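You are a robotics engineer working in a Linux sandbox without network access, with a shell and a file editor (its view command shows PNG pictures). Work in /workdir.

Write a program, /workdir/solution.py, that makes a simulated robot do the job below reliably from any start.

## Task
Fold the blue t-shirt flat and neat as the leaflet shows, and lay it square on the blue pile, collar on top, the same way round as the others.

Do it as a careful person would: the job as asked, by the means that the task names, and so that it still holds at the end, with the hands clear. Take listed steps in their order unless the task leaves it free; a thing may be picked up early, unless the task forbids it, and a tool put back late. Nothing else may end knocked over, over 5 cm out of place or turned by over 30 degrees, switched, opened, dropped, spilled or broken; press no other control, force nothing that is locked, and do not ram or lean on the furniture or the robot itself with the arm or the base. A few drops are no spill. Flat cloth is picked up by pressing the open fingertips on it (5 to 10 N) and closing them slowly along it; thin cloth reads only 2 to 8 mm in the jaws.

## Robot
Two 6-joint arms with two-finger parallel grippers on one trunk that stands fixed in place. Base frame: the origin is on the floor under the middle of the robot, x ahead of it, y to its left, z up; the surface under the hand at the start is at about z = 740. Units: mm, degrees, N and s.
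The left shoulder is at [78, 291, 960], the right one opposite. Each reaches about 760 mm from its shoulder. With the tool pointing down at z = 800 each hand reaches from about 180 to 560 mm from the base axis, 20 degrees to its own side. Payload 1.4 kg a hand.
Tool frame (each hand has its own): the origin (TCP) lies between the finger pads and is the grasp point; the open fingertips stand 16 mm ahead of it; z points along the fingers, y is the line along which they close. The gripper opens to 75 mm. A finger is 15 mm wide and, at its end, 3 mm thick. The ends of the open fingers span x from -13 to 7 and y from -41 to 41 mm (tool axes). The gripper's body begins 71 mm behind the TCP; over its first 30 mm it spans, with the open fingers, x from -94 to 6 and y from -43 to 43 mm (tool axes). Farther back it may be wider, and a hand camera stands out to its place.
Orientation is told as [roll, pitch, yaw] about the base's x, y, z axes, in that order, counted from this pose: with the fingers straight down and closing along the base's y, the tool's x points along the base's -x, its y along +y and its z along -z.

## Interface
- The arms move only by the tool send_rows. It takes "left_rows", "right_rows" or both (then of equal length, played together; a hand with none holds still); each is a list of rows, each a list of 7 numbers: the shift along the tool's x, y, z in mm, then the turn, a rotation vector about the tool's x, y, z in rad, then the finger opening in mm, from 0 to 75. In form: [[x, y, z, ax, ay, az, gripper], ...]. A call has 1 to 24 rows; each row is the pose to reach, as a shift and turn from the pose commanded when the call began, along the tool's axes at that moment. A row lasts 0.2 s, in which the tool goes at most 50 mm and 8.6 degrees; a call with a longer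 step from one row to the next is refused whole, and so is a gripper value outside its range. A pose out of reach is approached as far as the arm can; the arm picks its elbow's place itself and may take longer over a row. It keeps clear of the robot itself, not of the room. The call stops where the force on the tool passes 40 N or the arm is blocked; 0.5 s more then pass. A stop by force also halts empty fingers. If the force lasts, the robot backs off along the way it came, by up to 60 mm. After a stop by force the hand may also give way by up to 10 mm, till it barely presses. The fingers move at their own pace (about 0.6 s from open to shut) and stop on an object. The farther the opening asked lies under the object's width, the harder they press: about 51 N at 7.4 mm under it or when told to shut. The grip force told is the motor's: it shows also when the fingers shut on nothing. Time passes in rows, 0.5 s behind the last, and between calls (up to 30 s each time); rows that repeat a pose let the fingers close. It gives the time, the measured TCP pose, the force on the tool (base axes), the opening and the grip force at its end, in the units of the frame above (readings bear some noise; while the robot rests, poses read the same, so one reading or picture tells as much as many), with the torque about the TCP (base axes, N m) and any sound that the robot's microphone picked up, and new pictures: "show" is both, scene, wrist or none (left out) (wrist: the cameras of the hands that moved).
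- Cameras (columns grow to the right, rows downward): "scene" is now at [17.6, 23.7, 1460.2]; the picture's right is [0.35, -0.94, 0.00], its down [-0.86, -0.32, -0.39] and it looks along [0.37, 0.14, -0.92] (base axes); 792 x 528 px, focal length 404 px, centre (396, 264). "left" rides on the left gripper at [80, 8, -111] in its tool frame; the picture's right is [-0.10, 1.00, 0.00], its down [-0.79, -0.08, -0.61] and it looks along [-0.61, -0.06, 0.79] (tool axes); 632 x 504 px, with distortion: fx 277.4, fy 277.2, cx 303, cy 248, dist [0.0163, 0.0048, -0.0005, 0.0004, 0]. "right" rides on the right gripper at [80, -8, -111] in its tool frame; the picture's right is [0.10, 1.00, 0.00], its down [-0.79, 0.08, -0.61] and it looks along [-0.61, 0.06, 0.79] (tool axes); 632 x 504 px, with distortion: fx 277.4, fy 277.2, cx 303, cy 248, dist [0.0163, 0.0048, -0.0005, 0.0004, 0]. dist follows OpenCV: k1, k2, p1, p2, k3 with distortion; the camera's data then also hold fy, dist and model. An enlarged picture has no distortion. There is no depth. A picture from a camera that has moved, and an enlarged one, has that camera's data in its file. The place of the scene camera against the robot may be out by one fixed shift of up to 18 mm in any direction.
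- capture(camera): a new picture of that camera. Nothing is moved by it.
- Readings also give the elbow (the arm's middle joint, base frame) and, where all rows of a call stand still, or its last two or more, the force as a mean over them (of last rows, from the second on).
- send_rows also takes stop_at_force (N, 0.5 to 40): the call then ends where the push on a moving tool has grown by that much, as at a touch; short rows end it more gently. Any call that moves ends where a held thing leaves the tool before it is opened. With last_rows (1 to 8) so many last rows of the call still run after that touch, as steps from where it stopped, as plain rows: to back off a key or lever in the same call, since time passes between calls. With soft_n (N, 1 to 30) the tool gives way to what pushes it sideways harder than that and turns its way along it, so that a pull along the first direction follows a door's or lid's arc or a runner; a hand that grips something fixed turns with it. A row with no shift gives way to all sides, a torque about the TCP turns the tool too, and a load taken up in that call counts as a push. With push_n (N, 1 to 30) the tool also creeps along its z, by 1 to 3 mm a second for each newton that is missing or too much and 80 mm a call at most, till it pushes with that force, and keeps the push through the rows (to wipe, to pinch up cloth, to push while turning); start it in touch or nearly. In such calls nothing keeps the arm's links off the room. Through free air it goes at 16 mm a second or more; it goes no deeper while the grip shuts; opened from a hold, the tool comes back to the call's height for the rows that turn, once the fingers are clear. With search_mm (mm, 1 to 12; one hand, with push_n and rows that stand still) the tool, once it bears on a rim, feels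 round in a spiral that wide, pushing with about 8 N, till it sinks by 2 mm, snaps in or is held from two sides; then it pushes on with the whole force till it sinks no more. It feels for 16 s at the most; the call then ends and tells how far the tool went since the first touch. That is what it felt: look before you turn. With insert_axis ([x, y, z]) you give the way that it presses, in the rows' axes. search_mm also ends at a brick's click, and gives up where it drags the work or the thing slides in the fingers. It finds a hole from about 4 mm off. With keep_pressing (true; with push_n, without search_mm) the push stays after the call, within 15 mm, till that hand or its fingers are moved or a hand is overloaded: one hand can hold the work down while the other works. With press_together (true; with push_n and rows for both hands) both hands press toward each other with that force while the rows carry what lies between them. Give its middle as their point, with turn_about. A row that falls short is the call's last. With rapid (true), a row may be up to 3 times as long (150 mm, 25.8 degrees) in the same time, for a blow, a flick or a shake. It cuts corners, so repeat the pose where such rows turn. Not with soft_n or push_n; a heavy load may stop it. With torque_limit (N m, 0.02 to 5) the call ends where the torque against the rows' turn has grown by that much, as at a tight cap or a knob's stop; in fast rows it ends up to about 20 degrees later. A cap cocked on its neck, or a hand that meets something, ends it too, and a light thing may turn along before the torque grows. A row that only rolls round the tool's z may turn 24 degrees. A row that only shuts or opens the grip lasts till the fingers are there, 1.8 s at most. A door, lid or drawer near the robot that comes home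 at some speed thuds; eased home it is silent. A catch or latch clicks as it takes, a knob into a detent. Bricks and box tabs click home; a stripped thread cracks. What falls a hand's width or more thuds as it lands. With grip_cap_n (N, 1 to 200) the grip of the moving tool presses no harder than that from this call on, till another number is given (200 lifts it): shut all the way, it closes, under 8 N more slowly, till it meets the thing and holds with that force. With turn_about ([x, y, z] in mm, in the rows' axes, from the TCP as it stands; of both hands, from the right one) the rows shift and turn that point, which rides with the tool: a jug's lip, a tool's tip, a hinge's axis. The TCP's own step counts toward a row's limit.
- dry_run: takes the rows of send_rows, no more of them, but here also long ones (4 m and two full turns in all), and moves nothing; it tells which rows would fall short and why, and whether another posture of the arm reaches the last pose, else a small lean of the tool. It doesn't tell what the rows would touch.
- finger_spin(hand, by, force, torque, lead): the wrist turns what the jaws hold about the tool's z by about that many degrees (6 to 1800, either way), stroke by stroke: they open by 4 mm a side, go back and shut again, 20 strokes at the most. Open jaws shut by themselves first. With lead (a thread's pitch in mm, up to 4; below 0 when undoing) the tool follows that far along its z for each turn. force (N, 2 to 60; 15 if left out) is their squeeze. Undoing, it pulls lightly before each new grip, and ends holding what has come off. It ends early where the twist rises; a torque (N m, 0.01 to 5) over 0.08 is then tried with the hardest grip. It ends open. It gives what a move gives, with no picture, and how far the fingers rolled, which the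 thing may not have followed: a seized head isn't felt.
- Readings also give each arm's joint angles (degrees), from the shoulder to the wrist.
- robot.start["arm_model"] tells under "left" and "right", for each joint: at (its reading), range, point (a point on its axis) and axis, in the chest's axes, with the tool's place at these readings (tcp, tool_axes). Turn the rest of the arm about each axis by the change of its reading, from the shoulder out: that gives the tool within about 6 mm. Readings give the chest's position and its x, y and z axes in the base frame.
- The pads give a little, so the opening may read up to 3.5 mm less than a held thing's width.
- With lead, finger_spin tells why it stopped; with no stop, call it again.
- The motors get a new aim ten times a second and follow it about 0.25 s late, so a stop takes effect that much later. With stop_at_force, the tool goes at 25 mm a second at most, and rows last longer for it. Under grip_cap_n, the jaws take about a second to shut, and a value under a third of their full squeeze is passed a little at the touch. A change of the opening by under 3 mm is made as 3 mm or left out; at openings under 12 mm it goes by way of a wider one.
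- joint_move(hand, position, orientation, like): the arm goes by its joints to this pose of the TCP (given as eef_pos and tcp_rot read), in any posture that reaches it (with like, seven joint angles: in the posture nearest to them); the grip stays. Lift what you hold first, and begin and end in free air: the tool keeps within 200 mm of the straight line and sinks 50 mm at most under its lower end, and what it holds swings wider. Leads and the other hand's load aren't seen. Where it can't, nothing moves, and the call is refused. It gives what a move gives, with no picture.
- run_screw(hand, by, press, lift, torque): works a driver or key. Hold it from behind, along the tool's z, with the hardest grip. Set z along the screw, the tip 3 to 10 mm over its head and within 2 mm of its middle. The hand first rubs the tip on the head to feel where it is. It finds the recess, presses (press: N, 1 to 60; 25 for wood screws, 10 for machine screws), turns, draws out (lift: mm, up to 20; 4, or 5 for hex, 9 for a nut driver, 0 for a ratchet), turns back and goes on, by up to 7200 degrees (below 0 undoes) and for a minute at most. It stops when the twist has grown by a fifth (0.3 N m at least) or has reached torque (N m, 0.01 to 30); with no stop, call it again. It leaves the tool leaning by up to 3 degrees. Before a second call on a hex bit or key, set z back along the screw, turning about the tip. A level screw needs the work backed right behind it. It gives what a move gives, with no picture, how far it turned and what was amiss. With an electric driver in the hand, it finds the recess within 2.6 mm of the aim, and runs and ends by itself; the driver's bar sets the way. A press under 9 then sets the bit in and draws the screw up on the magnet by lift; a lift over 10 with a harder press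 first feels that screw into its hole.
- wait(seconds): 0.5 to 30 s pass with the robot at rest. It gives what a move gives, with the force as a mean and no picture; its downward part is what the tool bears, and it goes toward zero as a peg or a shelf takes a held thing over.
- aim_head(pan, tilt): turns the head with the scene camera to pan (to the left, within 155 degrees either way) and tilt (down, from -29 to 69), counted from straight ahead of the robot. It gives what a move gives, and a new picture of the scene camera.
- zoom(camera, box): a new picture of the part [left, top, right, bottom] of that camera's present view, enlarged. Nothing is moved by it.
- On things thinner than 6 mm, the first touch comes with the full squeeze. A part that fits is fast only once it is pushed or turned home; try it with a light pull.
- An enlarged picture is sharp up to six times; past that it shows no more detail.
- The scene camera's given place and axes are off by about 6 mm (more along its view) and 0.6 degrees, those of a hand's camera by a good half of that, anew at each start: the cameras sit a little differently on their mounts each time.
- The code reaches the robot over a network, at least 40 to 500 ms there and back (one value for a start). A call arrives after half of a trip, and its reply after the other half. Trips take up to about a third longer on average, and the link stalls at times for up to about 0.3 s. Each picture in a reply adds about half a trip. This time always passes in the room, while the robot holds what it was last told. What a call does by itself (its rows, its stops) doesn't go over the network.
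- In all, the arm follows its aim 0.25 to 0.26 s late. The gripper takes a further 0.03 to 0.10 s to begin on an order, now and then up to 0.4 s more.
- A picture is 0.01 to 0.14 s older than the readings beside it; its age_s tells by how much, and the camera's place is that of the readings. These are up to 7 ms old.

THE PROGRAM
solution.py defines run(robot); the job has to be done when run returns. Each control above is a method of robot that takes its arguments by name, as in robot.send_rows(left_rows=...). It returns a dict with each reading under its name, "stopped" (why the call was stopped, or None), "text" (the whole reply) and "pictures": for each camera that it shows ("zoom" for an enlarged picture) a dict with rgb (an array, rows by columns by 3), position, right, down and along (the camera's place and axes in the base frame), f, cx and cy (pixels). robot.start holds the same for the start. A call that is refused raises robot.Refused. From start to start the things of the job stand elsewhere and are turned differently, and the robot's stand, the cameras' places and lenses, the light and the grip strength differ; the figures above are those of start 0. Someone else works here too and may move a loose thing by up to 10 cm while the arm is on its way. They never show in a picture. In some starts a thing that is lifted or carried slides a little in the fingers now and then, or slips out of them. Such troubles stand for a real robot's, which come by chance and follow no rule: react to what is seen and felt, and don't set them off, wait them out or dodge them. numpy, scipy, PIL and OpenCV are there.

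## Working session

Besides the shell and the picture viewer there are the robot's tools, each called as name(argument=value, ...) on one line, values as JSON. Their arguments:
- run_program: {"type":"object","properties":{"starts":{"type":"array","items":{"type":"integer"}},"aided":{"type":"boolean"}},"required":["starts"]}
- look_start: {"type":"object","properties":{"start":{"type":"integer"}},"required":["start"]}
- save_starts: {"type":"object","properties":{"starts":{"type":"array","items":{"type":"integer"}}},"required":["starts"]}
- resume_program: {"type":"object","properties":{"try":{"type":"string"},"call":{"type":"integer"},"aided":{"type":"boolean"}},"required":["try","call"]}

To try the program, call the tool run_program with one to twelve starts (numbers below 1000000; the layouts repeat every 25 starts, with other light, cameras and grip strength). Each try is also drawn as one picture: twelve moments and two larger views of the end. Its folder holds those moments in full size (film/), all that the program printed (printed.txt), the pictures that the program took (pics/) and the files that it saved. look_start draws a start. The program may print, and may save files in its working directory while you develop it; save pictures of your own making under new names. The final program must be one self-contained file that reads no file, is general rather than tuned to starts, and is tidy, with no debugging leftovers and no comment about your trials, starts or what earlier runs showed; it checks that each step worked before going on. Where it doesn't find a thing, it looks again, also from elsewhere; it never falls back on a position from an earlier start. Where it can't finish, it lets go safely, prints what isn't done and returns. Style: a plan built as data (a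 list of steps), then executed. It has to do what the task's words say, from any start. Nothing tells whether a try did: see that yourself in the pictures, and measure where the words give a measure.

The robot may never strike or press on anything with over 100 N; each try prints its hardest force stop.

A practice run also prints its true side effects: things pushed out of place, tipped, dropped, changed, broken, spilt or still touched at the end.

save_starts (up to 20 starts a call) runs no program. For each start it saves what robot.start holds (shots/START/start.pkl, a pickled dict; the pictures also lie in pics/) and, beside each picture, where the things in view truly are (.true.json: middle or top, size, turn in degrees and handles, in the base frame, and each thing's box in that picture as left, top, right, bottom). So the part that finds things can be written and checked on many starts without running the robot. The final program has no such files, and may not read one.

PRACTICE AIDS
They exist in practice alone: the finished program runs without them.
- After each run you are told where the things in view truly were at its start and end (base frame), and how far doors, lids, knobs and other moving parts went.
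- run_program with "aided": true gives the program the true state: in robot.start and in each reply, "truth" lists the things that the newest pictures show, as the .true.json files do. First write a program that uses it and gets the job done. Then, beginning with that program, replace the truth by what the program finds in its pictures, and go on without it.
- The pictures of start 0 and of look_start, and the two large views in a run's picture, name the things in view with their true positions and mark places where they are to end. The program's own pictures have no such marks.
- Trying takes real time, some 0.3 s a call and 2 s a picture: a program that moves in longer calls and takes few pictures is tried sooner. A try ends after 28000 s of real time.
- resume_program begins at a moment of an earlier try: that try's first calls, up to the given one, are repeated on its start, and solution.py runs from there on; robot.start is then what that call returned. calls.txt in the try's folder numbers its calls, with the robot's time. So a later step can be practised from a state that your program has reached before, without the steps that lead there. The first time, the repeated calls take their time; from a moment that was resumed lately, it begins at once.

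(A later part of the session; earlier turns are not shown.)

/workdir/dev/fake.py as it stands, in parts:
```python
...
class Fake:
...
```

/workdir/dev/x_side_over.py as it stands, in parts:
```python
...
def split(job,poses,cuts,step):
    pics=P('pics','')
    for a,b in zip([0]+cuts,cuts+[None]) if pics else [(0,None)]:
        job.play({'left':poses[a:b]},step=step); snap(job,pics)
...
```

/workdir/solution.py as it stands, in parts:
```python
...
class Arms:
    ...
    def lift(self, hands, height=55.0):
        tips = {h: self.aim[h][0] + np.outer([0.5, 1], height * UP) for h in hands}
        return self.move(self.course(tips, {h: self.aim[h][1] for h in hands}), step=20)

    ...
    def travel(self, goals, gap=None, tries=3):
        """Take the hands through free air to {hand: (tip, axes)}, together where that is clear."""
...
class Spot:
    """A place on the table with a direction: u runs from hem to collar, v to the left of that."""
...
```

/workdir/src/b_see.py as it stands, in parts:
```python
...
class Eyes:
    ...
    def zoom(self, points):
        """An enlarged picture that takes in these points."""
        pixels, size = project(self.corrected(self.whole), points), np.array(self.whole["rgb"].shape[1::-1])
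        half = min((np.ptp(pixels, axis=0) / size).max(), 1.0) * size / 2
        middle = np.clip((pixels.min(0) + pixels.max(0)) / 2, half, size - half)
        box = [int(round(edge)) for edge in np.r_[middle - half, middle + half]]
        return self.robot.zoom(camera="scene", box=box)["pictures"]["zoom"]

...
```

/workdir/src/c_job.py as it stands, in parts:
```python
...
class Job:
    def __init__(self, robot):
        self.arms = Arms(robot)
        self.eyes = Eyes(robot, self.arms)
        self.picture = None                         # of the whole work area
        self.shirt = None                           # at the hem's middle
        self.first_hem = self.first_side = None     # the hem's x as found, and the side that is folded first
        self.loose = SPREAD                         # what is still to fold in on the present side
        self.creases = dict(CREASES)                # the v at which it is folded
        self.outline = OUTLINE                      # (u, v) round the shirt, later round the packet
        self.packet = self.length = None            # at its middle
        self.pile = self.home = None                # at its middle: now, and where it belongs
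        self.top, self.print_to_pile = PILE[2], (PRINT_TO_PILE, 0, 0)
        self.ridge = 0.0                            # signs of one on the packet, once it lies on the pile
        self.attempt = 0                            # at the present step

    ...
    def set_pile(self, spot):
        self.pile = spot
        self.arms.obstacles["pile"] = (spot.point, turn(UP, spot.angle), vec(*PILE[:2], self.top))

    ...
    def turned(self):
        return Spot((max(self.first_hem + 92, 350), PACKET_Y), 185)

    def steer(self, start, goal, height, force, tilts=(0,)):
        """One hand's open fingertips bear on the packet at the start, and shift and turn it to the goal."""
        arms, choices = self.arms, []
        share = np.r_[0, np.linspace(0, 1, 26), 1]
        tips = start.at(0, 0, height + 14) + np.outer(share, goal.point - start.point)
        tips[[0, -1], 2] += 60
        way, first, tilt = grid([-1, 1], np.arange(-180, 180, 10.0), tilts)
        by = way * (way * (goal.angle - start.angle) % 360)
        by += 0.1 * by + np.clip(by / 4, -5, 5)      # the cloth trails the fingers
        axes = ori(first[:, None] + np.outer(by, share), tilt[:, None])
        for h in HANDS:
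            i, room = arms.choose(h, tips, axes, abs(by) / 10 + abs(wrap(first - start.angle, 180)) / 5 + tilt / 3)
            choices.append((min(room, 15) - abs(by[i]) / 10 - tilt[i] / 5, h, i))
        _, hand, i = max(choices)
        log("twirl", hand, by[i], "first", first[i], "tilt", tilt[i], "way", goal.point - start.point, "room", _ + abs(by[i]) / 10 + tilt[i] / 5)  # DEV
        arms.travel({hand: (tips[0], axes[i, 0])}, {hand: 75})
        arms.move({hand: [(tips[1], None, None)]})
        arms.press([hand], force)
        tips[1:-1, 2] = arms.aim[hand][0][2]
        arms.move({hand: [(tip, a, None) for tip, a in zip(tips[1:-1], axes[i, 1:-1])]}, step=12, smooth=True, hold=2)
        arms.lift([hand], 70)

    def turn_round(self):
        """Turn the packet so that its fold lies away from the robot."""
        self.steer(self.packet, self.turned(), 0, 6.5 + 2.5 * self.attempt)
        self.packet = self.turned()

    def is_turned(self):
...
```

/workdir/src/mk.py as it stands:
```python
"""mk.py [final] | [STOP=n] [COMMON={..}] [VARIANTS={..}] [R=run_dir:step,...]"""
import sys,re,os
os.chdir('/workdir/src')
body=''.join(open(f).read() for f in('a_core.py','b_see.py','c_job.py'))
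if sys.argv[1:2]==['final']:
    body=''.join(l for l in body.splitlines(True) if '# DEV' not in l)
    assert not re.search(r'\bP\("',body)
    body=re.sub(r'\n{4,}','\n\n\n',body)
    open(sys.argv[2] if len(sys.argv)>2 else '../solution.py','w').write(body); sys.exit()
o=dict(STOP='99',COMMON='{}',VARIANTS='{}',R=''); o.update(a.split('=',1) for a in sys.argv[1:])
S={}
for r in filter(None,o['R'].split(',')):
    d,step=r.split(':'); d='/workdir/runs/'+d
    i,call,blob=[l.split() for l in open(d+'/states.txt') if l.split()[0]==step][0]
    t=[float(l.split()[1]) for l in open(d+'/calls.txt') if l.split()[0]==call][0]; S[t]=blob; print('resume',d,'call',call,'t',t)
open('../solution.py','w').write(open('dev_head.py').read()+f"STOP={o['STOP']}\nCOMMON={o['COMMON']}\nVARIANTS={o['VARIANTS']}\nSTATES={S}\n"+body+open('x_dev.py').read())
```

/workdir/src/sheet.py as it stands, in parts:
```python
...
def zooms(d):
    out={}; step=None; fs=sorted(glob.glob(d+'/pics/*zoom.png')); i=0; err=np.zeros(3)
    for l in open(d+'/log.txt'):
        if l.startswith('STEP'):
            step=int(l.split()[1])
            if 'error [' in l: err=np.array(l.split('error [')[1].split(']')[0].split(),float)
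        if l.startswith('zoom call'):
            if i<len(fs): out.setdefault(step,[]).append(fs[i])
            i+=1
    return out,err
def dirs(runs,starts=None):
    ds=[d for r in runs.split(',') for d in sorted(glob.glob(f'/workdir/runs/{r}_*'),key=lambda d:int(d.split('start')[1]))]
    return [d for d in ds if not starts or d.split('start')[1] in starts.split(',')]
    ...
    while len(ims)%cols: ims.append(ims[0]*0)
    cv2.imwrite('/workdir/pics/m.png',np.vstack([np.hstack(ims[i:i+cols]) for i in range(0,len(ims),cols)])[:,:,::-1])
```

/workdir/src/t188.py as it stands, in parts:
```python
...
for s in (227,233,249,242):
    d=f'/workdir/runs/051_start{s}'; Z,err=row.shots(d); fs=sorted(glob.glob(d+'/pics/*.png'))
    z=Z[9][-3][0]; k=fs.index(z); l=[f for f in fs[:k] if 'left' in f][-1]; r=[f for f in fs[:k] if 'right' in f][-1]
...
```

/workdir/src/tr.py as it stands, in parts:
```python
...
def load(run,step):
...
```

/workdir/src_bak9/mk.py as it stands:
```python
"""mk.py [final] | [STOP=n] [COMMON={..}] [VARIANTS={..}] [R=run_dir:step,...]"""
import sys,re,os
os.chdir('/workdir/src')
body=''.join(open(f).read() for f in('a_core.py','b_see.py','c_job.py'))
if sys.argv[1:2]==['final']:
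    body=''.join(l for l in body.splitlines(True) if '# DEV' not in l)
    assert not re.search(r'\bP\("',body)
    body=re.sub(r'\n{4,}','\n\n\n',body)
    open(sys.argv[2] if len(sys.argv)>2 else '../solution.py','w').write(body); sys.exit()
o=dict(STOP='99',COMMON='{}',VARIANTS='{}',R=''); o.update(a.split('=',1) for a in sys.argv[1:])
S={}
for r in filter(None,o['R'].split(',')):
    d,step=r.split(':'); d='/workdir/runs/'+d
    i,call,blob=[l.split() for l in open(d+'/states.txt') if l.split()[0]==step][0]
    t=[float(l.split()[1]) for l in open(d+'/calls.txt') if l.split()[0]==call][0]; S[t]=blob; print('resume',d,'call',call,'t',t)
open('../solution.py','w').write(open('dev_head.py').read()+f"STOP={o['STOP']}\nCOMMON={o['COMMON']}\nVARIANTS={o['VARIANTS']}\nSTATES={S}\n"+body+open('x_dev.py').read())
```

```bash
cd /workdir/runs; for d in 061_* 059_*; do echo -n "${d: -3}: "; ls $d/pics | grep png | sed 's/.png//; s/_zoom/z/; s/_left/L/; s/_right/R/; s/_scene/S/' | tail -n +7 | tr '\n' ' '; echo; done; cd ../src; python3 - <<'E'
from sheet import *
ims=[]
for d in dirs('059,061'):
    fs=sorted(glob.glob(d+'/pics/*.png')); 
    both=[f for f in fs if f.endswith('_left.png') and f.replace('left','right') in fs and not f.endswith('000_left.png')]
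    n=int(both[0].split('/')[-1][:3]); z=[f for f in fs if 'zoom' in f]
    a=[f for f in z if int(f.split('/')[-1][:3])<n][-1]; b=[f for f in z if int(f.split('/')[-1][:3])>n][1]
    for f,box in ((a,(215,475,-130,130)),(b,(310,570,-130,130))):
        im=top(load(f),750,*box,0.85,False); im=(255*(im/255.)**.8).astype(np.uint8)[:220,:220].copy(); cv2.putText(im,d[-3:],(3,14),0,.5,(255,0,0),2); ims.append(im)
cv2.imwrite('/workdir/pics/m.png',np.vstack([np.hstack(ims[i:i+8]) for i in range(0,len(ims),8)])[:,:,::-1])
E
```

```text
275: 007z 009z 012L 020R 046z 048z 050R 060L 075z 076z 079L 079R 091z 098z 111z 124z 125z 127z 139z 141L 141R 155z 161z 162z 163z 164z 166z 178z 
276: 007z 010z 013L 024L 033R 052z 055L 067L 079L 098z 099z 101R 110L 138z 153z 155L 155R 183z 189z 203z 216z 230z 231z 233z 248z 249z 251z 264z 266L 266R 280z 286z 287z 288z 306z 308z 318z 
277: 007z 010z 013L 025R 041z 052z 055R 065L 080z 093z 095L 095R 111z 117z 130z 131z 133z 144z 145z 147z 160z 163L 163R 175z 181z 182z 183z 184z 186z 197z 200z 211z 
278: 007z 010z 013R 023R 034R 045L 069z 082z 084L 095R 131z 152z 155L 155R 174z 180z 195z 206z 218z 219z 221z 232z 233z 235z 250z 253L 253R 266z 271z 272z 273z 290z 307z 309z 321z 323z 335z 
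279: 007z 010z 012R 023L 038z 039z 042L 052R 068z 081z 083L 083R 097z 103z 115z 116z 119z 131z 133L 133R 147z 153z 154z 155z 171z 173z 185z 
280: 007z 010z 012R 022L 038z 039z 042L 050R 065z 079z 081L 081R 099z 106z 119z 120z 122z 135z 137L 137R 151z 157z 158z 159z 160z 162z 173z 
281: 007z 010z 012R 022L 040z 055z 057L 066R 095z 110z 112L 112R 137z 143z 157z 158z 160z 172z 174L 174R 188z 194z 195z 196z 197z 200z 211z 
282: 007z 010z 013L 024R 042z 055z 058R 069L 078L 094z 106z 109L 109R 127z 133z 147z 148z 151z 162z 164L 164R 177z 183z 184z 185z 186z 189z 203z 
283: 007z 010z 013L 023R 054z 055z 058R 068R 079R 091L 107z 108z 110L 110R 139z 145z 160z 161z 163z 175z 176z 178z 187z 190L 190R 204z 210z 211z 212z 228z 231z 244z 246z 258z 
284: 007z 010z 012R 024L 040z 054z 057L 065R 090z 104z 106L 106R 125z 131z 144z 145z 147z 159z 160z 162z 174z 176L 176R 203z 208z 209z 210z 211z 214z 222z 225z 235z 
285: 007z 010z 012R 023L 048z 049z 052L 061R 077z 093z 095L 095R 108z 115z 128z 129z 131z 144z 146L 146R 159z 166z 167z 168z 169z 171z 181z 
286: 007z 009z 012R 021L 054z 055z 058L 066L 075R 109z 112L 122L 133L 149z 164z 167L 167R 193z 199z 212z 213z 215z 226z 228L 228R 241z 247z 248z 249z 250z 252z 262z 
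263: 007z 010z 012L 022R 052z 066z 068R 081L 096z 112z 114L 114R 140z 146z 160z 161z 163z 175z 177L 177R 189z 195z 196z 197z 200z 212z 
264: 007z 009z 012L 021R 041z 042z 045R 054L 081z 082z 085L 085R 098z 104z 116z 117z 120z 129z 132L 132R 145z 152z 153z 154z 157z 171z 
265: 007z 009z 012R 023L 039z 040z 043L 051R 065z 075z 078L 078R 087z 094z 107z 122z 123z 125z 134z 137L 137R 151z 158z 159z 174z 189z 191z 203z 
266: 007z 010z 013L 022R 039z 041z 044R 054L 085z 100z 102L 102R 116z 123z 136z 137z 139z 150z 151z 154z 167z 169L 169R 183z 188z 189z 191z 193z 204z 
267: 007z 010z 013L 022R 040z 042z 045R 053L 069z 071z 074L 074R 086z 092z 105z 119z 120z 122z 133z 135L 135R 150z 157z 158z 159z 161z 173z 
268: 007z 010z 013L 021R 048z 050z 053R 062L 089z 104z 106L 106R 128z 134z 147z 148z 150z 160z 161z 164z 175z 177L 177R 200z 206z 207z 224z 227z 239z 241z 253z 
269: 007z 010z 012R 023R 034L 055z 065z 068L 076R 095z 103z 106L 106R 126z 132z 142z 155z 156z 158z 170z 171z 173z 185z 188L 188R 201z 207z 208z 209z 212z 225z 227z 240z 
270: 007z 010z 013R 021L 038z 039z 042L 051R 077z 093z 095L 095R 109z 116z 130z 142z 143z 145z 156z 158L 158R 172z 178z 179z 180z 182z 194z 
271: 007z 010z 013R 022L 049z 050z 054L 062R 097z 116z 119L 119R 147L 159L 178z 181L 181R 206z 212z 225z 235z 236z 238z 248z 250L 250R 264z 270z 271z 286z 288z 298z 
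272: 007z 009z 012L 021L 033L 045R 072z 073z 076R 084L 108z 123z 126L 126R 137z 143z 157z 169z 170z 173z 184z 185z 187z 198z 200L 200R 213z 219z 220z 221z 223z 233z 236z 245z 
273: 007z 010z 013L 025R 046z 062z 065R 078L 108z 126z 129L 129R 155z 161z 173z 174z 177z 189z 191L 191R 206z 211z 212z 214z 216z 228z 
274: 007z 010z 012L 023R 039z 040z 043R 052L 069z 079z 082L 082R 092z 099z 111z 124z 125z 127z 137z 138z 140z 152z 155L 155R 181z 188z 189z 190z 193z 204z 206z 219z 
```

View /workdir/pics/m.png

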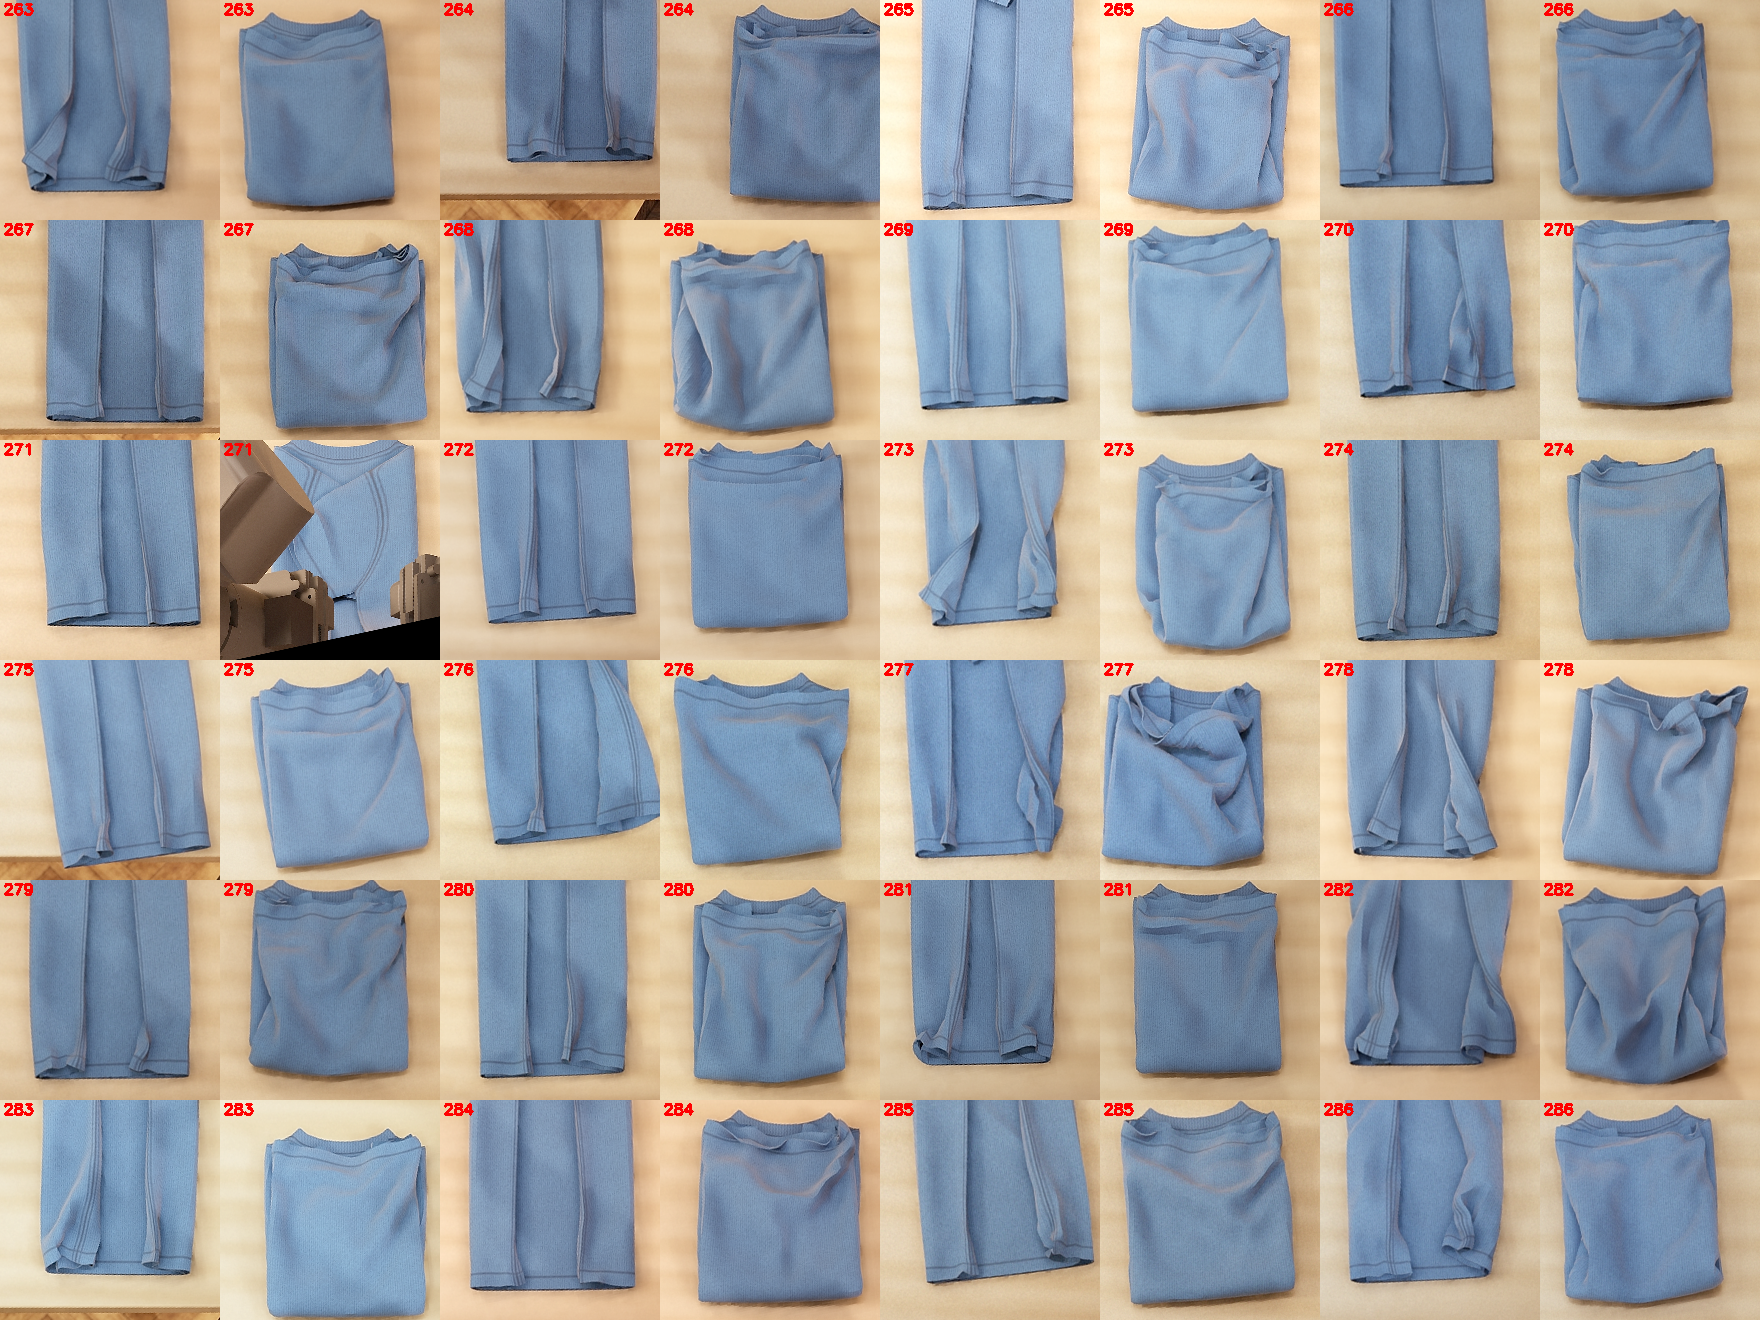

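```bash
cd /workdir/runs; cat > ../src/cu.py <<'E'
import glob,re,numpy as np
TR=r'TRUTH c (\[.*?\]) own (\[\[.*?\]\]) top (\S+) neck (\[.*?\])'
rows=[]
for d in sorted(glob.glob('/workdir/runs/0[45]*_*')):
    if int(d.split('/')[-1][:3])<43: continue
    try: L=open(d+'/log.txt').read()
    except: continue
    segs={int(s.split()[0]):s for s in L.split('STEP ')[1:]}
    prev=None
    for n in sorted(segs):
        s=segs[n]
        if 'side and sleeve' in s.split('\n')[0] and prev:
            part=s.split('AGAIN')[0]; g=re.findall(r'grip (\w+) \[(.*?)\] off (\S+) yaw (\S+) tilt (\S+) lean (\S+) gap (\S+) room (\S+)',part); tr=re.findall(TR,part)
            g=[x for x in g if float(x[5])==0]
            if not g or not tr: prev=(re.findall(TR,s) or [prev])[-1]; continue
            g=g[0]; p=np.array(g[1].split(),float); i=0 if g[0]=='left' else 1; side=-1 if i==0 else 1
            H0=np.array(eval(prev[1])); H=np.array(eval(tr[-1][1])); nk=np.array(eval(tr[-1][3])); nk0=np.array(eval(prev[3]))
            m=re.findall(r'half Spot\(\((\S+),(\S+)\),(\S+)\)',part)
            si=re.findall(r'sighted %s \[(.*?)\] (\S+)'%g[0],part)
            # the corner's v against the line neck -> middle
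            c=np.array(eval(tr[-1][0])); a=np.radians(float(m[-1][2])); v=np.array([-np.sin(a),np.cos(a),0])
            rows.append((H0[i,0],d[-12:],n,g[0][0],p[:2].round(),g[2],g[4],g[7],si[-1][0] if si else '',part.count('MISSED'),round(side*(H[i]-nk)@v),H[i,2]-740))
        prev=(re.findall(TR,s) or [prev])[-1]
for r in sorted(rows,key=lambda r:r[0]): print('x',r[0],r[1],'step',r[2],r[3],r[4],'off',r[5],'tilt',r[6],'room',r[7],'sight',r[8],'miss',r[9],'-> v',r[10],'z',r[11])
for lo,hi in ((0,180),(180,192),(192,205),(205,230),(230,400)):
    for h in 'lr':
        v=np.array([r[10] for r in rows if lo<=r[0]<hi and r[3]==h]); print(lo,hi,h,len(v),v.mean().round(),(v>55).sum())
E
python3 ../src/cu.py
```

```text
x 166.0 058_start257 step 2 l [190. -74.] off 20.0 tilt -25.0 room -1 sight -10.  -7.   0. miss 0 -> v 59 z 26.0
x 175.0 051_start227 step 2 l [ 194. -121.] off 20.0 tilt -20.0 room 3 sight  -2. -16.   0. miss 0 -> v 8 z 20.0
x 175.0 051_start238 step 2 l [ 196. -114.] off 20.0 tilt -20.0 room 3 sight -9. -6.  0. miss 0 -> v 63 z 19.0
x 175.0 058_start252 step 2 l [ 194. -119.] off 20.0 tilt -20.0 room 3 sight  -4. -16.   0. miss 0 -> v 42 z 24.0
x 178.0 051_start234 step 2 r [202. 107.] off -15.0 tilt -15.0 room 5 sight -5.  5.  0. miss 0 -> v 45 z 12.0
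x 178.0 058_start259 step 2 r [199. 106.] off -20.0 tilt -20.0 room 3 sight -3.  5.  0. miss 0 -> v 45 z 24.0
x 179.0 058_start252 step 4 r [198. 124.] off -20.0 tilt -20.0 room 3 sight -6. 13.  0. miss 0 -> v 54 z 14.0
x 179.0 058_start253 step 4 l [ 194. -115.] off 20.0 tilt -20.0 room 3 sight 8. 3. 0. miss 0 -> v 44 z 34.0
x 180.0 058_start256 step 2 r [198. 102.] off -20.0 tilt -20.0 room 3 sight 3. 3. 0. miss 0 -> v 27 z 16.0
x 181.0 051_start228 step 4 l [ 200. -116.] off 20.0 tilt -20.0 room 3 sight 3. 5. 0. miss 0 -> v 38 z 20.0
x 181.0 051_start244 step 2 r [198.  85.] off -20.0 tilt -20.0 room 3 sight -5. 16.  0. miss 0 -> v 50 z 23.0
x 183.0 051_start226 step 4 r [201. 116.] off -20.0 tilt -20.0 room 3 sight 1. 3. 0. miss 0 -> v 46 z 17.0
x 183.0 058_start259 step 4 l [ 201. -119.] off 20.0 tilt -20.0 room 3 sight  -5. -12.   0. miss 0 -> v 43 z 18.0
x 184.0 051_start227 step 4 r [198. 125.] off -20.0 tilt -20.0 room 3 sight -2. 15.  0. miss 0 -> v 94 z 13.0
x 184.0 051_start238 step 4 r [200. 125.] off -20.0 tilt -20.0 room 3 sight 4. 2. 0. miss 0 -> v 51 z 17.0
x 184.0 058_start256 step 4 l [ 202. -122.] off 0.0 tilt -15.0 room 0 sight -3.  0.  0. miss 0 -> v 18 z 26.0
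x 186.0 058_start257 step 4 r [206. 121.] off -5.0 tilt -15.0 room 1 sight -2.  7.  0. miss 0 -> v 41 z 18.0
x 190.0 051_start235 step 2 r [210. -18.] off -10.0 tilt -15.0 room 1 sight -4.  6.  0. miss 0 -> v 29 z 18.0
x 193.0 051_start234 step 4 l [ 210. -132.] off 5.0 tilt -15.0 room 2 sight -5. -9.  0. miss 0 -> v 37 z 20.0
x 193.0 058_start261 step 4 r [202. 121.] off 0.0 tilt -15.0 room 1 sight 10. -4.  0. miss 0 -> v 38 z 28.0
x 197.0 051_start226 step 2 l [ 215. -130.] off 0.0 tilt -10.0 room 3 sight -1. 26.  0. miss 2 -> v 47 z 15.0
x 197.0 051_start228 step 2 r [219. 123.] off 0.0 tilt -10.0 room 3 sight   3. -16.   0. miss 2 -> v 58 z 18.0
x 197.0 058_start253 step 2 r [218. 128.] off 0.0 tilt -10.0 room 3 sight  -8. -28.   0. miss 3 -> v 34 z 11.0
x 197.0 058_start261 step 2 l [ 213. -132.] off 0.0 tilt -10.0 room 2 sight 6. 7. 0. miss 0 -> v 6 z 17.0
x 199.0 051_start244 step 4 l [ 213. -128.] off 0.0 tilt -10.0 room 3 sight  1. -3.  0. miss 0 -> v 47 z 18.0
x 199.0 058_start254 step 4 l [ 216. -123.] off 0.0 tilt -10.0 room 3 sight  -9. -20.   0. miss 0 -> v 17 z 16.0
x 200.0 051_start235 step 4 l [ 213. -128.] off 0.0 tilt -15.0 room 2 sight  2. -1.  0. miss 0 -> v 71 z 24.0
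x 207.0 051_start249 step 4 r [223. 122.] off 0.0 tilt -10.0 room 3 sight  2. 10.  0. miss 0 -> v 32 z 24.0
x 208.0 058_start255 step 4 l [ 224. -119.] off 0.0 tilt -10.0 room 3 sight  0. -7.  0. miss 0 -> v 11 z 37.0
x 213.0 051_start230 step 2 r [234.  54.] off 0.0 tilt -10.0 room 3 sight -1.  3.  0. miss 0 -> v 21 z 22.0
x 213.0 058_start255 step 2 r [232.  52.] off 0.0 tilt -10.0 room 3 sight 0. 5. 0. miss 0 -> v 27 z 25.0
x 216.0 051_start249 step 2 l [233. -11.] off 0.0 tilt -10.0 room 3 sight  -2. -10.   0. miss 0 -> v 28 z 24.0
x 218.0 058_start254 step 2 r [234. -12.] off 0.0 tilt -10.0 room 3 sight  3. 11.  0. miss 0 -> v 20 z 19.0
x 226.0 051_start230 step 4 l [ 238. -123.] off 0.0 tilt -10.0 room 1 sight  2. -8.  0. miss 0 -> v 48 z 13.0
x 229.0 051_start240 step 2 r [245.  77.] off 0.0 tilt -10.0 room 3 sight -13.  24.   0. miss 0 -> v 47 z 17.0
x 232.0 051_start240 step 4 l [ 247. -129.] off 10.0 tilt -10.0 room 4 sight  -4. -13.   0. miss 0 -> v 24 z 19.0
x 240.0 058_start250 step 4 r [262. 106.] off -10.0 tilt -10.0 room 6 sight -2.  8.  0. miss 0 -> v 49 z 19.0
x 256.0 051_start242 step 4 r [273. 103.] off 0.0 tilt -5.0 room 3 sight  0. 10.  0. miss 0 -> v 19 z 17.0
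x 260.0 051_start242 step 2 l [279. -67.] off 0.0 tilt -5.0 room 6 sight  -3. -10.   0. miss 0 -> v 24 z 28.0
x 269.0 058_start250 step 2 l [287. -98.] off 0.0 tilt -5.0 room 12 sight -7. -7.  0. miss 0 -> v 23 z 16.0
x 288.0 058_start258 step 4 r [309. 103.] off 0.0 tilt 5.0 room 2 sight 14.  5.  0. miss 2 -> v 43 z 16.0
x 289.0 058_start262 step 4 r [307. 105.] off 0.0 tilt 5.0 room 0 sight -2.  6.  0. miss 0 -> v 42 z 30.0
x 292.0 051_start233 step 4 r [312. 108.] off 0.0 tilt 5.0 room 4 sight 12.  3.  0. miss 1 -> v 20 z 11.0
x 297.0 051_start233 step 2 l [315. -83.] off 0.0 tilt 0.0 room 16 sight -6.  8.  0. miss 0 -> v 46 z 11.0
x 297.0 058_start258 step 2 l [316. -80.] off 0.0 tilt 0.0 room 16 sight -6.  1.  0. miss 0 -> v 47 z 12.0
x 297.0 058_start262 step 2 l [316. -30.] off 0.0 tilt 0.0 room 17 sight -3. -2.  0. miss 0 -> v 26 z 28.0
0 180 l 5 43.0 2
0 180 r 3 48.0 0
180 192 l 3 33.0 0
180 192 r 7 48.0 1
192 205 l 6 38.0 1
192 205 r 3 43.0 1
205 230 l 3 29.0 0
205 230 r 5 29.0 0
230 400 l 6 32.0 0
230 400 r 5 35.0 0
```

```bash
cd /workdir; python3 - <<'E'
import glob,json,numpy as np
G={}; exec(open('final_v2.py').read(),G); O=G['OUTLINE']
seen={}
for f in glob.glob('shots/*/pics/*.true.json'):
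    k=int(f.split('/')[1])%25; T=json.load(open(f)); T=T if isinstance(T,list) else T.get('things',T)
    for t in T:
        seen.setdefault(k,{}).setdefault(t['name'],{})[tuple(t.get('centre',()))]=t
for k in sorted(seen):
    s=list(seen[k].get('blue t-shirt',{}).values()); ls=list(seen[k].get('leaflet',{}).values())
    if not s: continue
    H=np.array(s[0]['own_corners']); hem=H[:2].mean(0); nk=np.array(s[0]['neck']); a=np.degrees(np.arctan2(*(nk-hem)[1::-1]))
    l=[x for x in ls if x['centre'][1]<hem[1]+520]
    print(k,hem[:2].round(),round(a,1),[(x['centre'],x.get('size'),x.get('yaw')) for x in l])
E
grep -A14 "^STEP 3" runs/058_start25[279]/log.txt | grep -i "drag\|TRUTH c\|half" | cut -c1-200
```

```text
0 [254.  33.] 5.4 []
1 [196.   0.] -0.1 []
2 [174.  14.] 0.2 []
3 [197.  -0.] 0.1 [([737.0, 323.0, 873.0], [420.0, 193.0, 265.0], -91.0)]
4 [ 216. -138.] -0.7 []
5 [219. -78.] 2.2 []
6 [178. -24.] -0.9 []
7 [170.  62.] -1.1 []
8 [297.  50.] 0.1 []
9 [178. -26.] -0.1 []
10 [ 200. -157.] 3.6 []
11 [197.  -0.] 0.1 [([725.0, 355.0, 873.0], [420.0, 193.0, 265.0], -90.0)]
12 [296. 100.] -0.1 []
13 [176.  24.] -0.3 []
14 [296. 100.] -0.1 []
15 [225. -54.] -1.4 []
16 [197.  -0.] 0.1 [([739.0, 361.0, 873.0], [420.0, 193.0, 265.0], -87.0)]
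17 [266.  64.] -2.2 []
18 [200.  46.] 1.5 []
19 [178. -52.] -0.9 []
20 [180. -54.] -0.5 []
21 [197.  -0.] 0.1 [([718.0, 356.0, 873.0], [420.0, 193.0, 265.0], -89.0)]
22 [247.  50.] 0.1 []
23 [172.  48.] 1.4 [([716.0, 412.0, 873.0], [420.0, 193.0, 265.0], -92.0)]
24 [222. 120.] -1.9 []
runs/058_start252/log.txt-drag right 23.62 room 12.0
runs/058_start252/log.txt-  TRUTH c [415.0, 36.0, 745.0] own [[194.0, -27.0, 751.0], [179.0, 157.0, 742.0], [520.0, 259.0, 742.0], [516.0, 72.0, 756.0]] top 769.0 neck [620.0, 11.0, 742.0] corners [[1
runs/058_start257/log.txt-drag right 31.16 room 12.0
runs/058_start257/log.txt-  TRUTH c [420.0, 31.0, 745.0] own [[197.0, -65.0, 773.0], [186.0, 156.0, 742.0], [530.0, 252.0, 741.0], [526.0, 55.0, 758.0]] top 784.0 neck [622.0, 2.0, 742.0] corners [[18
runs/058_start259/log.txt-drag left 27.02 room 12.5
runs/058_start259/log.txt-  TRUTH c [419.0, -24.0, 745.0] own [[183.0, -152.0, 742.0], [207.0, 60.0, 769.0], [533.0, -39.0, 757.0], [525.0, -250.0, 741.0]] top 779.0 neck [622.0, -1.0, 742.0] corners 
runs/058_start259/log.txt-half Spot((187.6,14.5),-3.0) 0.63 [ 73.5  76.5  82.5  89.5  92.5  94.5  96.5  98.5 100.5]
```

```bash
cd /workdir/src; python3 - <<'E'
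from sheet import *
ims=[]
for k in (276,277,278,281,282,284,285,286,263,266,268,269,270,271,273,279):
    d=glob.glob(f'/workdir/runs/0[56][19]_start{k}')[0]; z=sorted(glob.glob(d+'/pics/*zoom.png')); fs=sorted(glob.glob(d+'/pics/*.png'))
    hands=[int(f.split('/')[-1][:3]) for f in fs if ('left' in f or 'right' in f) and '000_' not in f]; nz=[int(f.split('/')[-1][:3]) for f in z]
    i=[j for j,n in enumerate(nz) if n>hands[0]][0]
    for j in (i-1,i+1):
        im=top(load(z[j]),742,150,710,-280,300,0.4,False); im=(255*(im/255.)**.8).astype(np.uint8)[:224,:232].copy(); cv2.putText(im,f'{k} {nz[j]}',(120,14),0,.5,(255,0,0),2); ims.append(im)
cv2.imwrite('/workdir/pics/m.png',np.vstack([np.hstack(ims[i:i+8]) for i in range(0,len(ims),8)])[:,:,::-1])
E
```

```text
(no output)
```

View /workdir/pics/m.png

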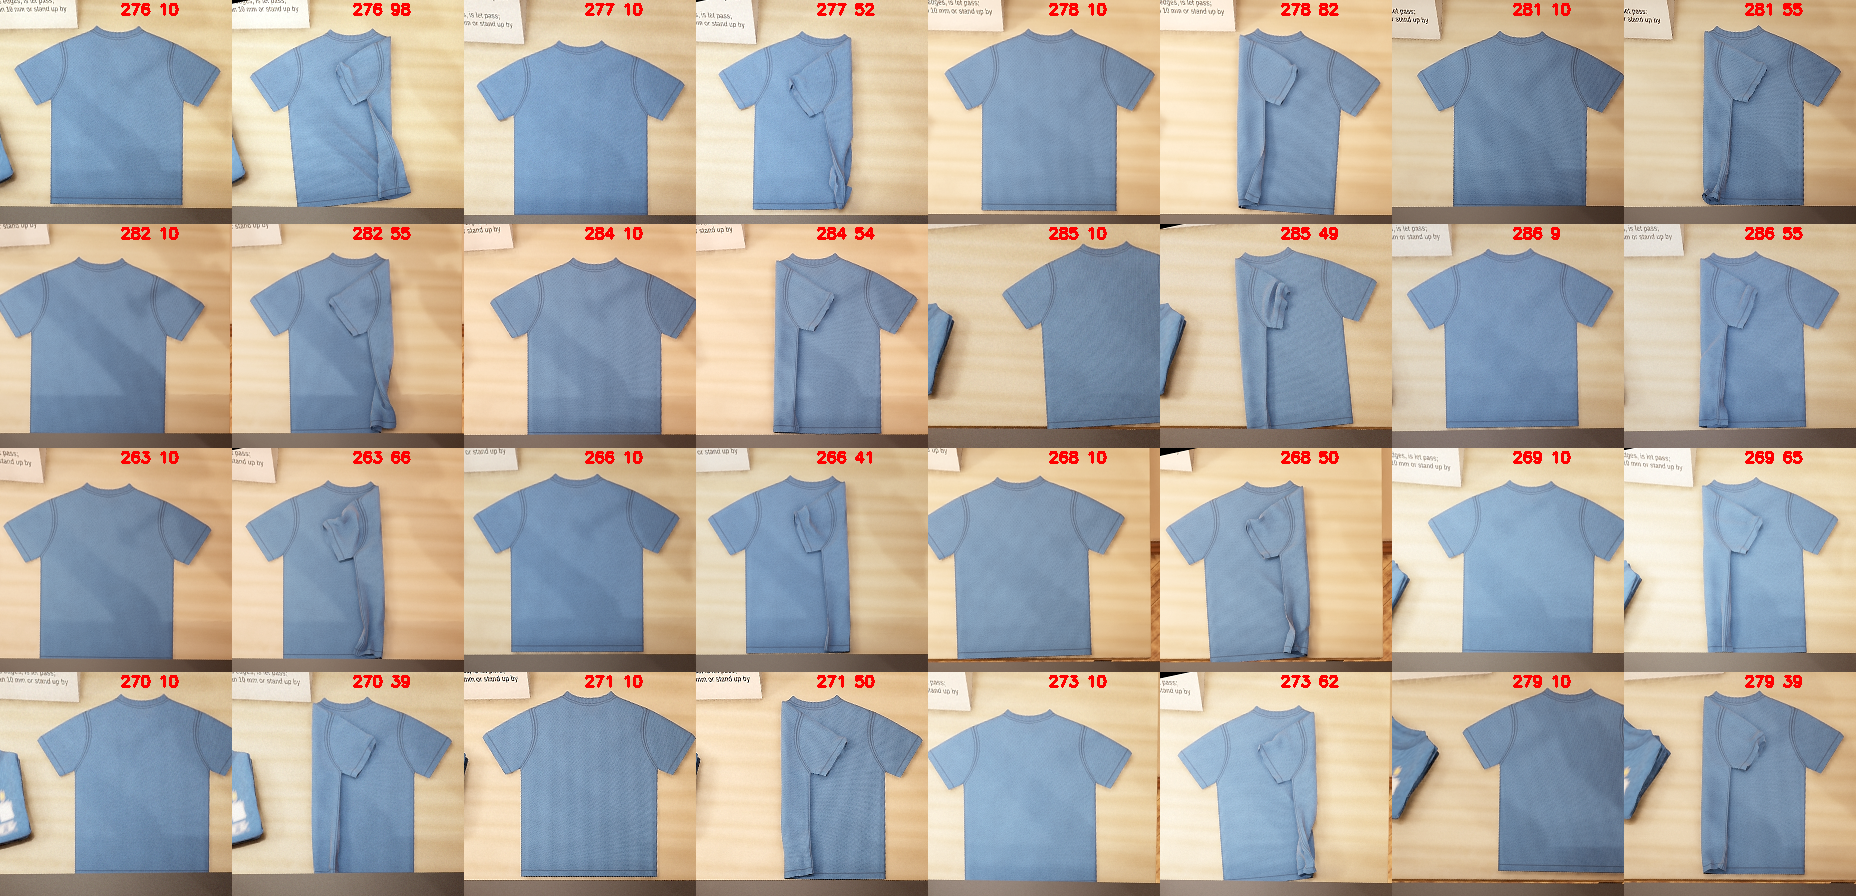

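```bash
cd /workdir; cp -r src src_bak10; cd src; python3 - <<'E'
def rep(f,a,b):
    s=open(f).read(); assert s.count(a)==1,(f,a,s.count(a)); open(f,'w').write(s.replace(a,b))
rep('c_job.py','''    def steer(self, start, goal, height, force, tilts=(0,)):
        """One hand's open fingertips bear on the packet at the start, and shift and turn it to the goal."""
''','''    def steer(self, start, goal, height, force, tilts=(0,), shunned=None):
        """Open fingertips bear on the packet at the start, and shift and turn it to the goal. Gives their hand."""
''')
rep('c_job.py','''- abs(by[i]) / 10 - tilt[i] / 5, h, i))''','''- abs(by[i]) / 10 - tilt[i] / 5 - 8 * (h == shunned), h, i))''')
rep('c_job.py','''        arms.lift([hand], 70)

    def turn_round(self):
        """Turn the packet so that its fold lies away from the robot."""
        self.steer(self.packet, self.turned(), 0, 6.5 + 2.5 * self.attempt)
''','''        arms.lift([hand], 70)
        return hand

    def turn_round(self):
        """Turn the packet so that its fold lies away from the robot. Where one hand falls short, the other goes on."""
        self.turner = self.steer(self.packet, self.turned(), 0, 6.5 + 2.5 * self.attempt, shunned=self.turner)
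''')
rep('c_job.py','''        self.pile = self.home = None ''','''        self.turner = None                          # the hand that last turned it
        self.pile = self.home = None ''')
E
python3 mk.py; cat > tw.py <<'E'
import sys,os,numpy as np,importlib.util
sp=importlib.util.spec_from_file_location('f0','/workdir/dev/fake.py'); f0=importlib.util.module_from_spec(sp); sp.loader.exec_module(f0)
os.makedirs('/tmp/fk/t',exist_ok=True); os.chdir('/tmp/fk/t')
G={}; exec(open('/workdir/solution.py').read(),G); Spot=G['Spot']
for k in (1,2,4,10,19,20,12,8):
    l=G['LAYOUTS'][k]
    for x,y,a in ((345,-55,217),(319,-47,212),(367,-68,235),(350,-90,262),(340,-85,165),(390,-95,225)):
        f=f0.Fake(k,G); j=G['Job'](f); j.first_hem=l[0]; j.set_pile(Spot(l[2:4],l[4])); j.arms.travel(G['PARK']); f.bad.clear()
        j.packet=Spot((x+max(l[0]+92,350)-350,y),a); j.turner='right'; j.attempt=1; j.turn_round(); j.arms.travel(G['PARK'])
        tw=[s for s in open('log.txt') if s.startswith('twirl')][-1]
        print(k,x,y,a,tw.strip(),{a:b for a,b in f.bad.items() if a[1]>30 or b<-7})
E
python3 tw.py
```

```text
1 345 -55 217 twirl left -40.2 first 40.0 tilt 0 way [  5. -13.   0.] room 15.0 {}
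1 319 -47 212 twirl left -34.7 first 30.0 tilt 0 way [ 31. -21.   0.] room 15.0 {}
1 367 -68 235 twirl left -60.0 first 60.0 tilt 0 way [-17.   0.   0.] room 15.0 {}
1 350 -90 262 twirl left -89.7 first 60.0 tilt 0 way [ 0. 22.  0.] room 15.0 {}
1 340 -85 165 twirl left 27.0 first -10.0 tilt 0 way [10. 17.  0.] room 15.0 {}
1 390 -95 225 twirl left -49.0 first 50.0 tilt 0 way [-40.  27.   0.] room 15.0 {}
2 345 -55 217 twirl left -40.2 first 40.0 tilt 0 way [  5. -13.   0.] room 15.0 {}
2 319 -47 212 twirl left -34.7 first 30.0 tilt 0 way [ 31. -21.   0.] room 15.0 {}
2 367 -68 235 twirl left -60.0 first 60.0 tilt 0 way [-17.   0.   0.] room 15.0 {}
2 350 -90 262 twirl left -89.7 first 60.0 tilt 0 way [ 0. 22.  0.] room 15.0 {}
2 340 -85 165 twirl left 27.0 first -10.0 tilt 0 way [10. 17.  0.] room 15.0 {}
2 390 -95 225 twirl left -49.0 first 50.0 tilt 0 way [-40.  27.   0.] room 15.0 {}
4 345 -55 217 twirl left -40.2 first 40.0 tilt 0 way [  5. -13.   0.] room 15.0 {}
4 319 -47 212 twirl left -34.7 first 30.0 tilt 0 way [ 31. -21.   0.] room 15.0 {}
4 367 -68 235 twirl left -60.0 first 60.0 tilt 0 way [-17.   0.   0.] room 15.0 {}
4 350 -90 262 twirl left -89.7 first 60.0 tilt 0 way [ 0. 22.  0.] room 15.0 {}
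4 340 -85 165 twirl left 27.0 first -10.0 tilt 0 way [10. 17.  0.] room 15.0 {}
4 390 -95 225 twirl left -49.0 first 50.0 tilt 0 way [-40.  27.   0.] room 15.0 {}
10 345 -55 217 twirl left -40.2 first 40.0 tilt 0 way [  5. -13.   0.] room 15.0 {}
10 319 -47 212 twirl left -34.7 first 30.0 tilt 0 way [ 31. -21.   0.] room 15.0 {}
10 367 -68 235 twirl left -60.0 first 60.0 tilt 0 way [-17.   0.   0.] room 15.0 {}
10 350 -90 262 twirl left -89.7 first 60.0 tilt 0 way [ 0. 22.  0.] room 15.0 {}
10 340 -85 165 twirl left 27.0 first -10.0 tilt 0 way [10. 17.  0.] room 15.0 {}
10 390 -95 225 twirl left -49.0 first 50.0 tilt 0 way [-40.  27.   0.] room 15.0 {}
19 345 -55 217 twirl left -40.2 first 40.0 tilt 0 way [  5. -13.   0.] room 15.0 {}
19 319 -47 212 twirl left -34.7 first 30.0 tilt 0 way [ 31. -21.   0.] room 15.0 {}
19 367 -68 235 twirl left -60.0 first 60.0 tilt 0 way [-17.   0.   0.] room 15.0 {}
19 350 -90 262 twirl left -89.7 first 60.0 tilt 0 way [ 0. 22.  0.] room 15.0 {}
19 340 -85 165 twirl left 27.0 first -10.0 tilt 0 way [10. 17.  0.] room 15.0 {}
19 390 -95 225 twirl left -49.0 first 50.0 tilt 0 way [-40.  27.   0.] room 15.0 {}
20 345 -55 217 twirl left -40.2 first 40.0 tilt 0 way [  5. -13.   0.] room 15.0 {}
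20 319 -47 212 twirl left -34.7 first 30.0 tilt 0 way [ 31. -21.   0.] room 15.0 {}
20 367 -68 235 twirl left -60.0 first 60.0 tilt 0 way [-17.   0.   0.] room 15.0 {}
20 350 -90 262 twirl left -89.7 first 60.0 tilt 0 way [ 0. 22.  0.] room 15.0 {}
20 340 -85 165 twirl left 27.0 first -10.0 tilt 0 way [10. 17.  0.] room 15.0 {}
20 390 -95 225 twirl left -49.0 first 50.0 tilt 0 way [-40.  27.   0.] room 15.0 {}
12 345 -55 217 twirl left -40.2 first -120.0 tilt 0 way [  5. -13.   0.] room 15.0 {}
12 319 -47 212 twirl left -34.7 first 60.0 tilt 0 way [ 31. -21.   0.] room 15.0 {}
12 367 -68 235 twirl right -60.0 first 60.0 tilt 0 way [-17.   0.   0.] room 7.0 {}
12 350 -90 262 twirl right -89.7 first 80.0 tilt 0 way [ 0. 22.  0.] room 7.0 {}
12 340 -85 165 twirl left 27.0 first -160.0 tilt 0 way [10. 17.  0.] room 15.0 {}
12 390 -95 225 twirl right -49.0 first 50.0 tilt 0 way [-40.  27.   0.] room 7.0 {}
8 345 -55 217 twirl left -40.2 first -120.0 tilt 0 way [  5. -13.   0.] room 15.0 {}
8 319 -47 212 twirl left -34.7 first 60.0 tilt 0 way [ 31. -21.   0.] room 15.0 {}
8 367 -68 235 twirl right -60.0 first 60.0 tilt 0 way [-17.   0.   0.] room 7.0 {}
8 350 -90 262 twirl right -89.7 first 80.0 tilt 0 way [ 0. 22.  0.] room 7.0 {}
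8 340 -85 165 twirl left 27.0 first -160.0 tilt 0 way [10. 17.  0.] room 15.0 {}
8 390 -95 225 twirl right -49.0 first 50.0 tilt 0 way [-40.  27.   0.] room 7.0 {}
```

```bash
cd /workdir/src; python3 mk.py final; cp ../solution.py ../final_v3.py; awk 'length>120' ../solution.py | wc -l; grep -n "DEV\|[^.]log(" ../solution.py; python3 chk.py ../solution.py | head -3; diff ../final_v2.py ../final_v3.py
```

```text
0
unused globals ['run']
Failed unused methods []
Missed unused methods []
673a674
>         self.turner = None                          # the hand that last turned it
1055,1056c1056,1057
<     def steer(self, start, goal, height, force, tilts=(0,)):
<         """One hand's open fingertips bear on the packet at the start, and shift and turn it to the goal."""
---
>     def steer(self, start, goal, height, force, tilts=(0,), shunned=None):
>         """Open fingertips bear on the packet at the start, and shift and turn it to the goal. Gives their hand."""
1067c1068
<             choices.append((min(room, 15) - abs(by[i]) / 10 - tilt[i] / 5, h, i))
---
>             choices.append((min(room, 15) - abs(by[i]) / 10 - tilt[i] / 5 - 8 * (h == shunned), h, i))
1074a1076
>         return hand
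1077,1078c1079,1080
<         """Turn the packet so that its fold lies away from the robot."""
<         self.steer(self.packet, self.turned(), 0, 6.5 + 2.5 * self.attempt)
---
>         """Turn the packet so that its fold lies away from the robot. Where one hand falls short, the other goes on."""
>         self.turner = self.steer(self.packet, self.turned(), 0, 6.5 + 2.5 * self.attempt, shunned=self.turner)
```

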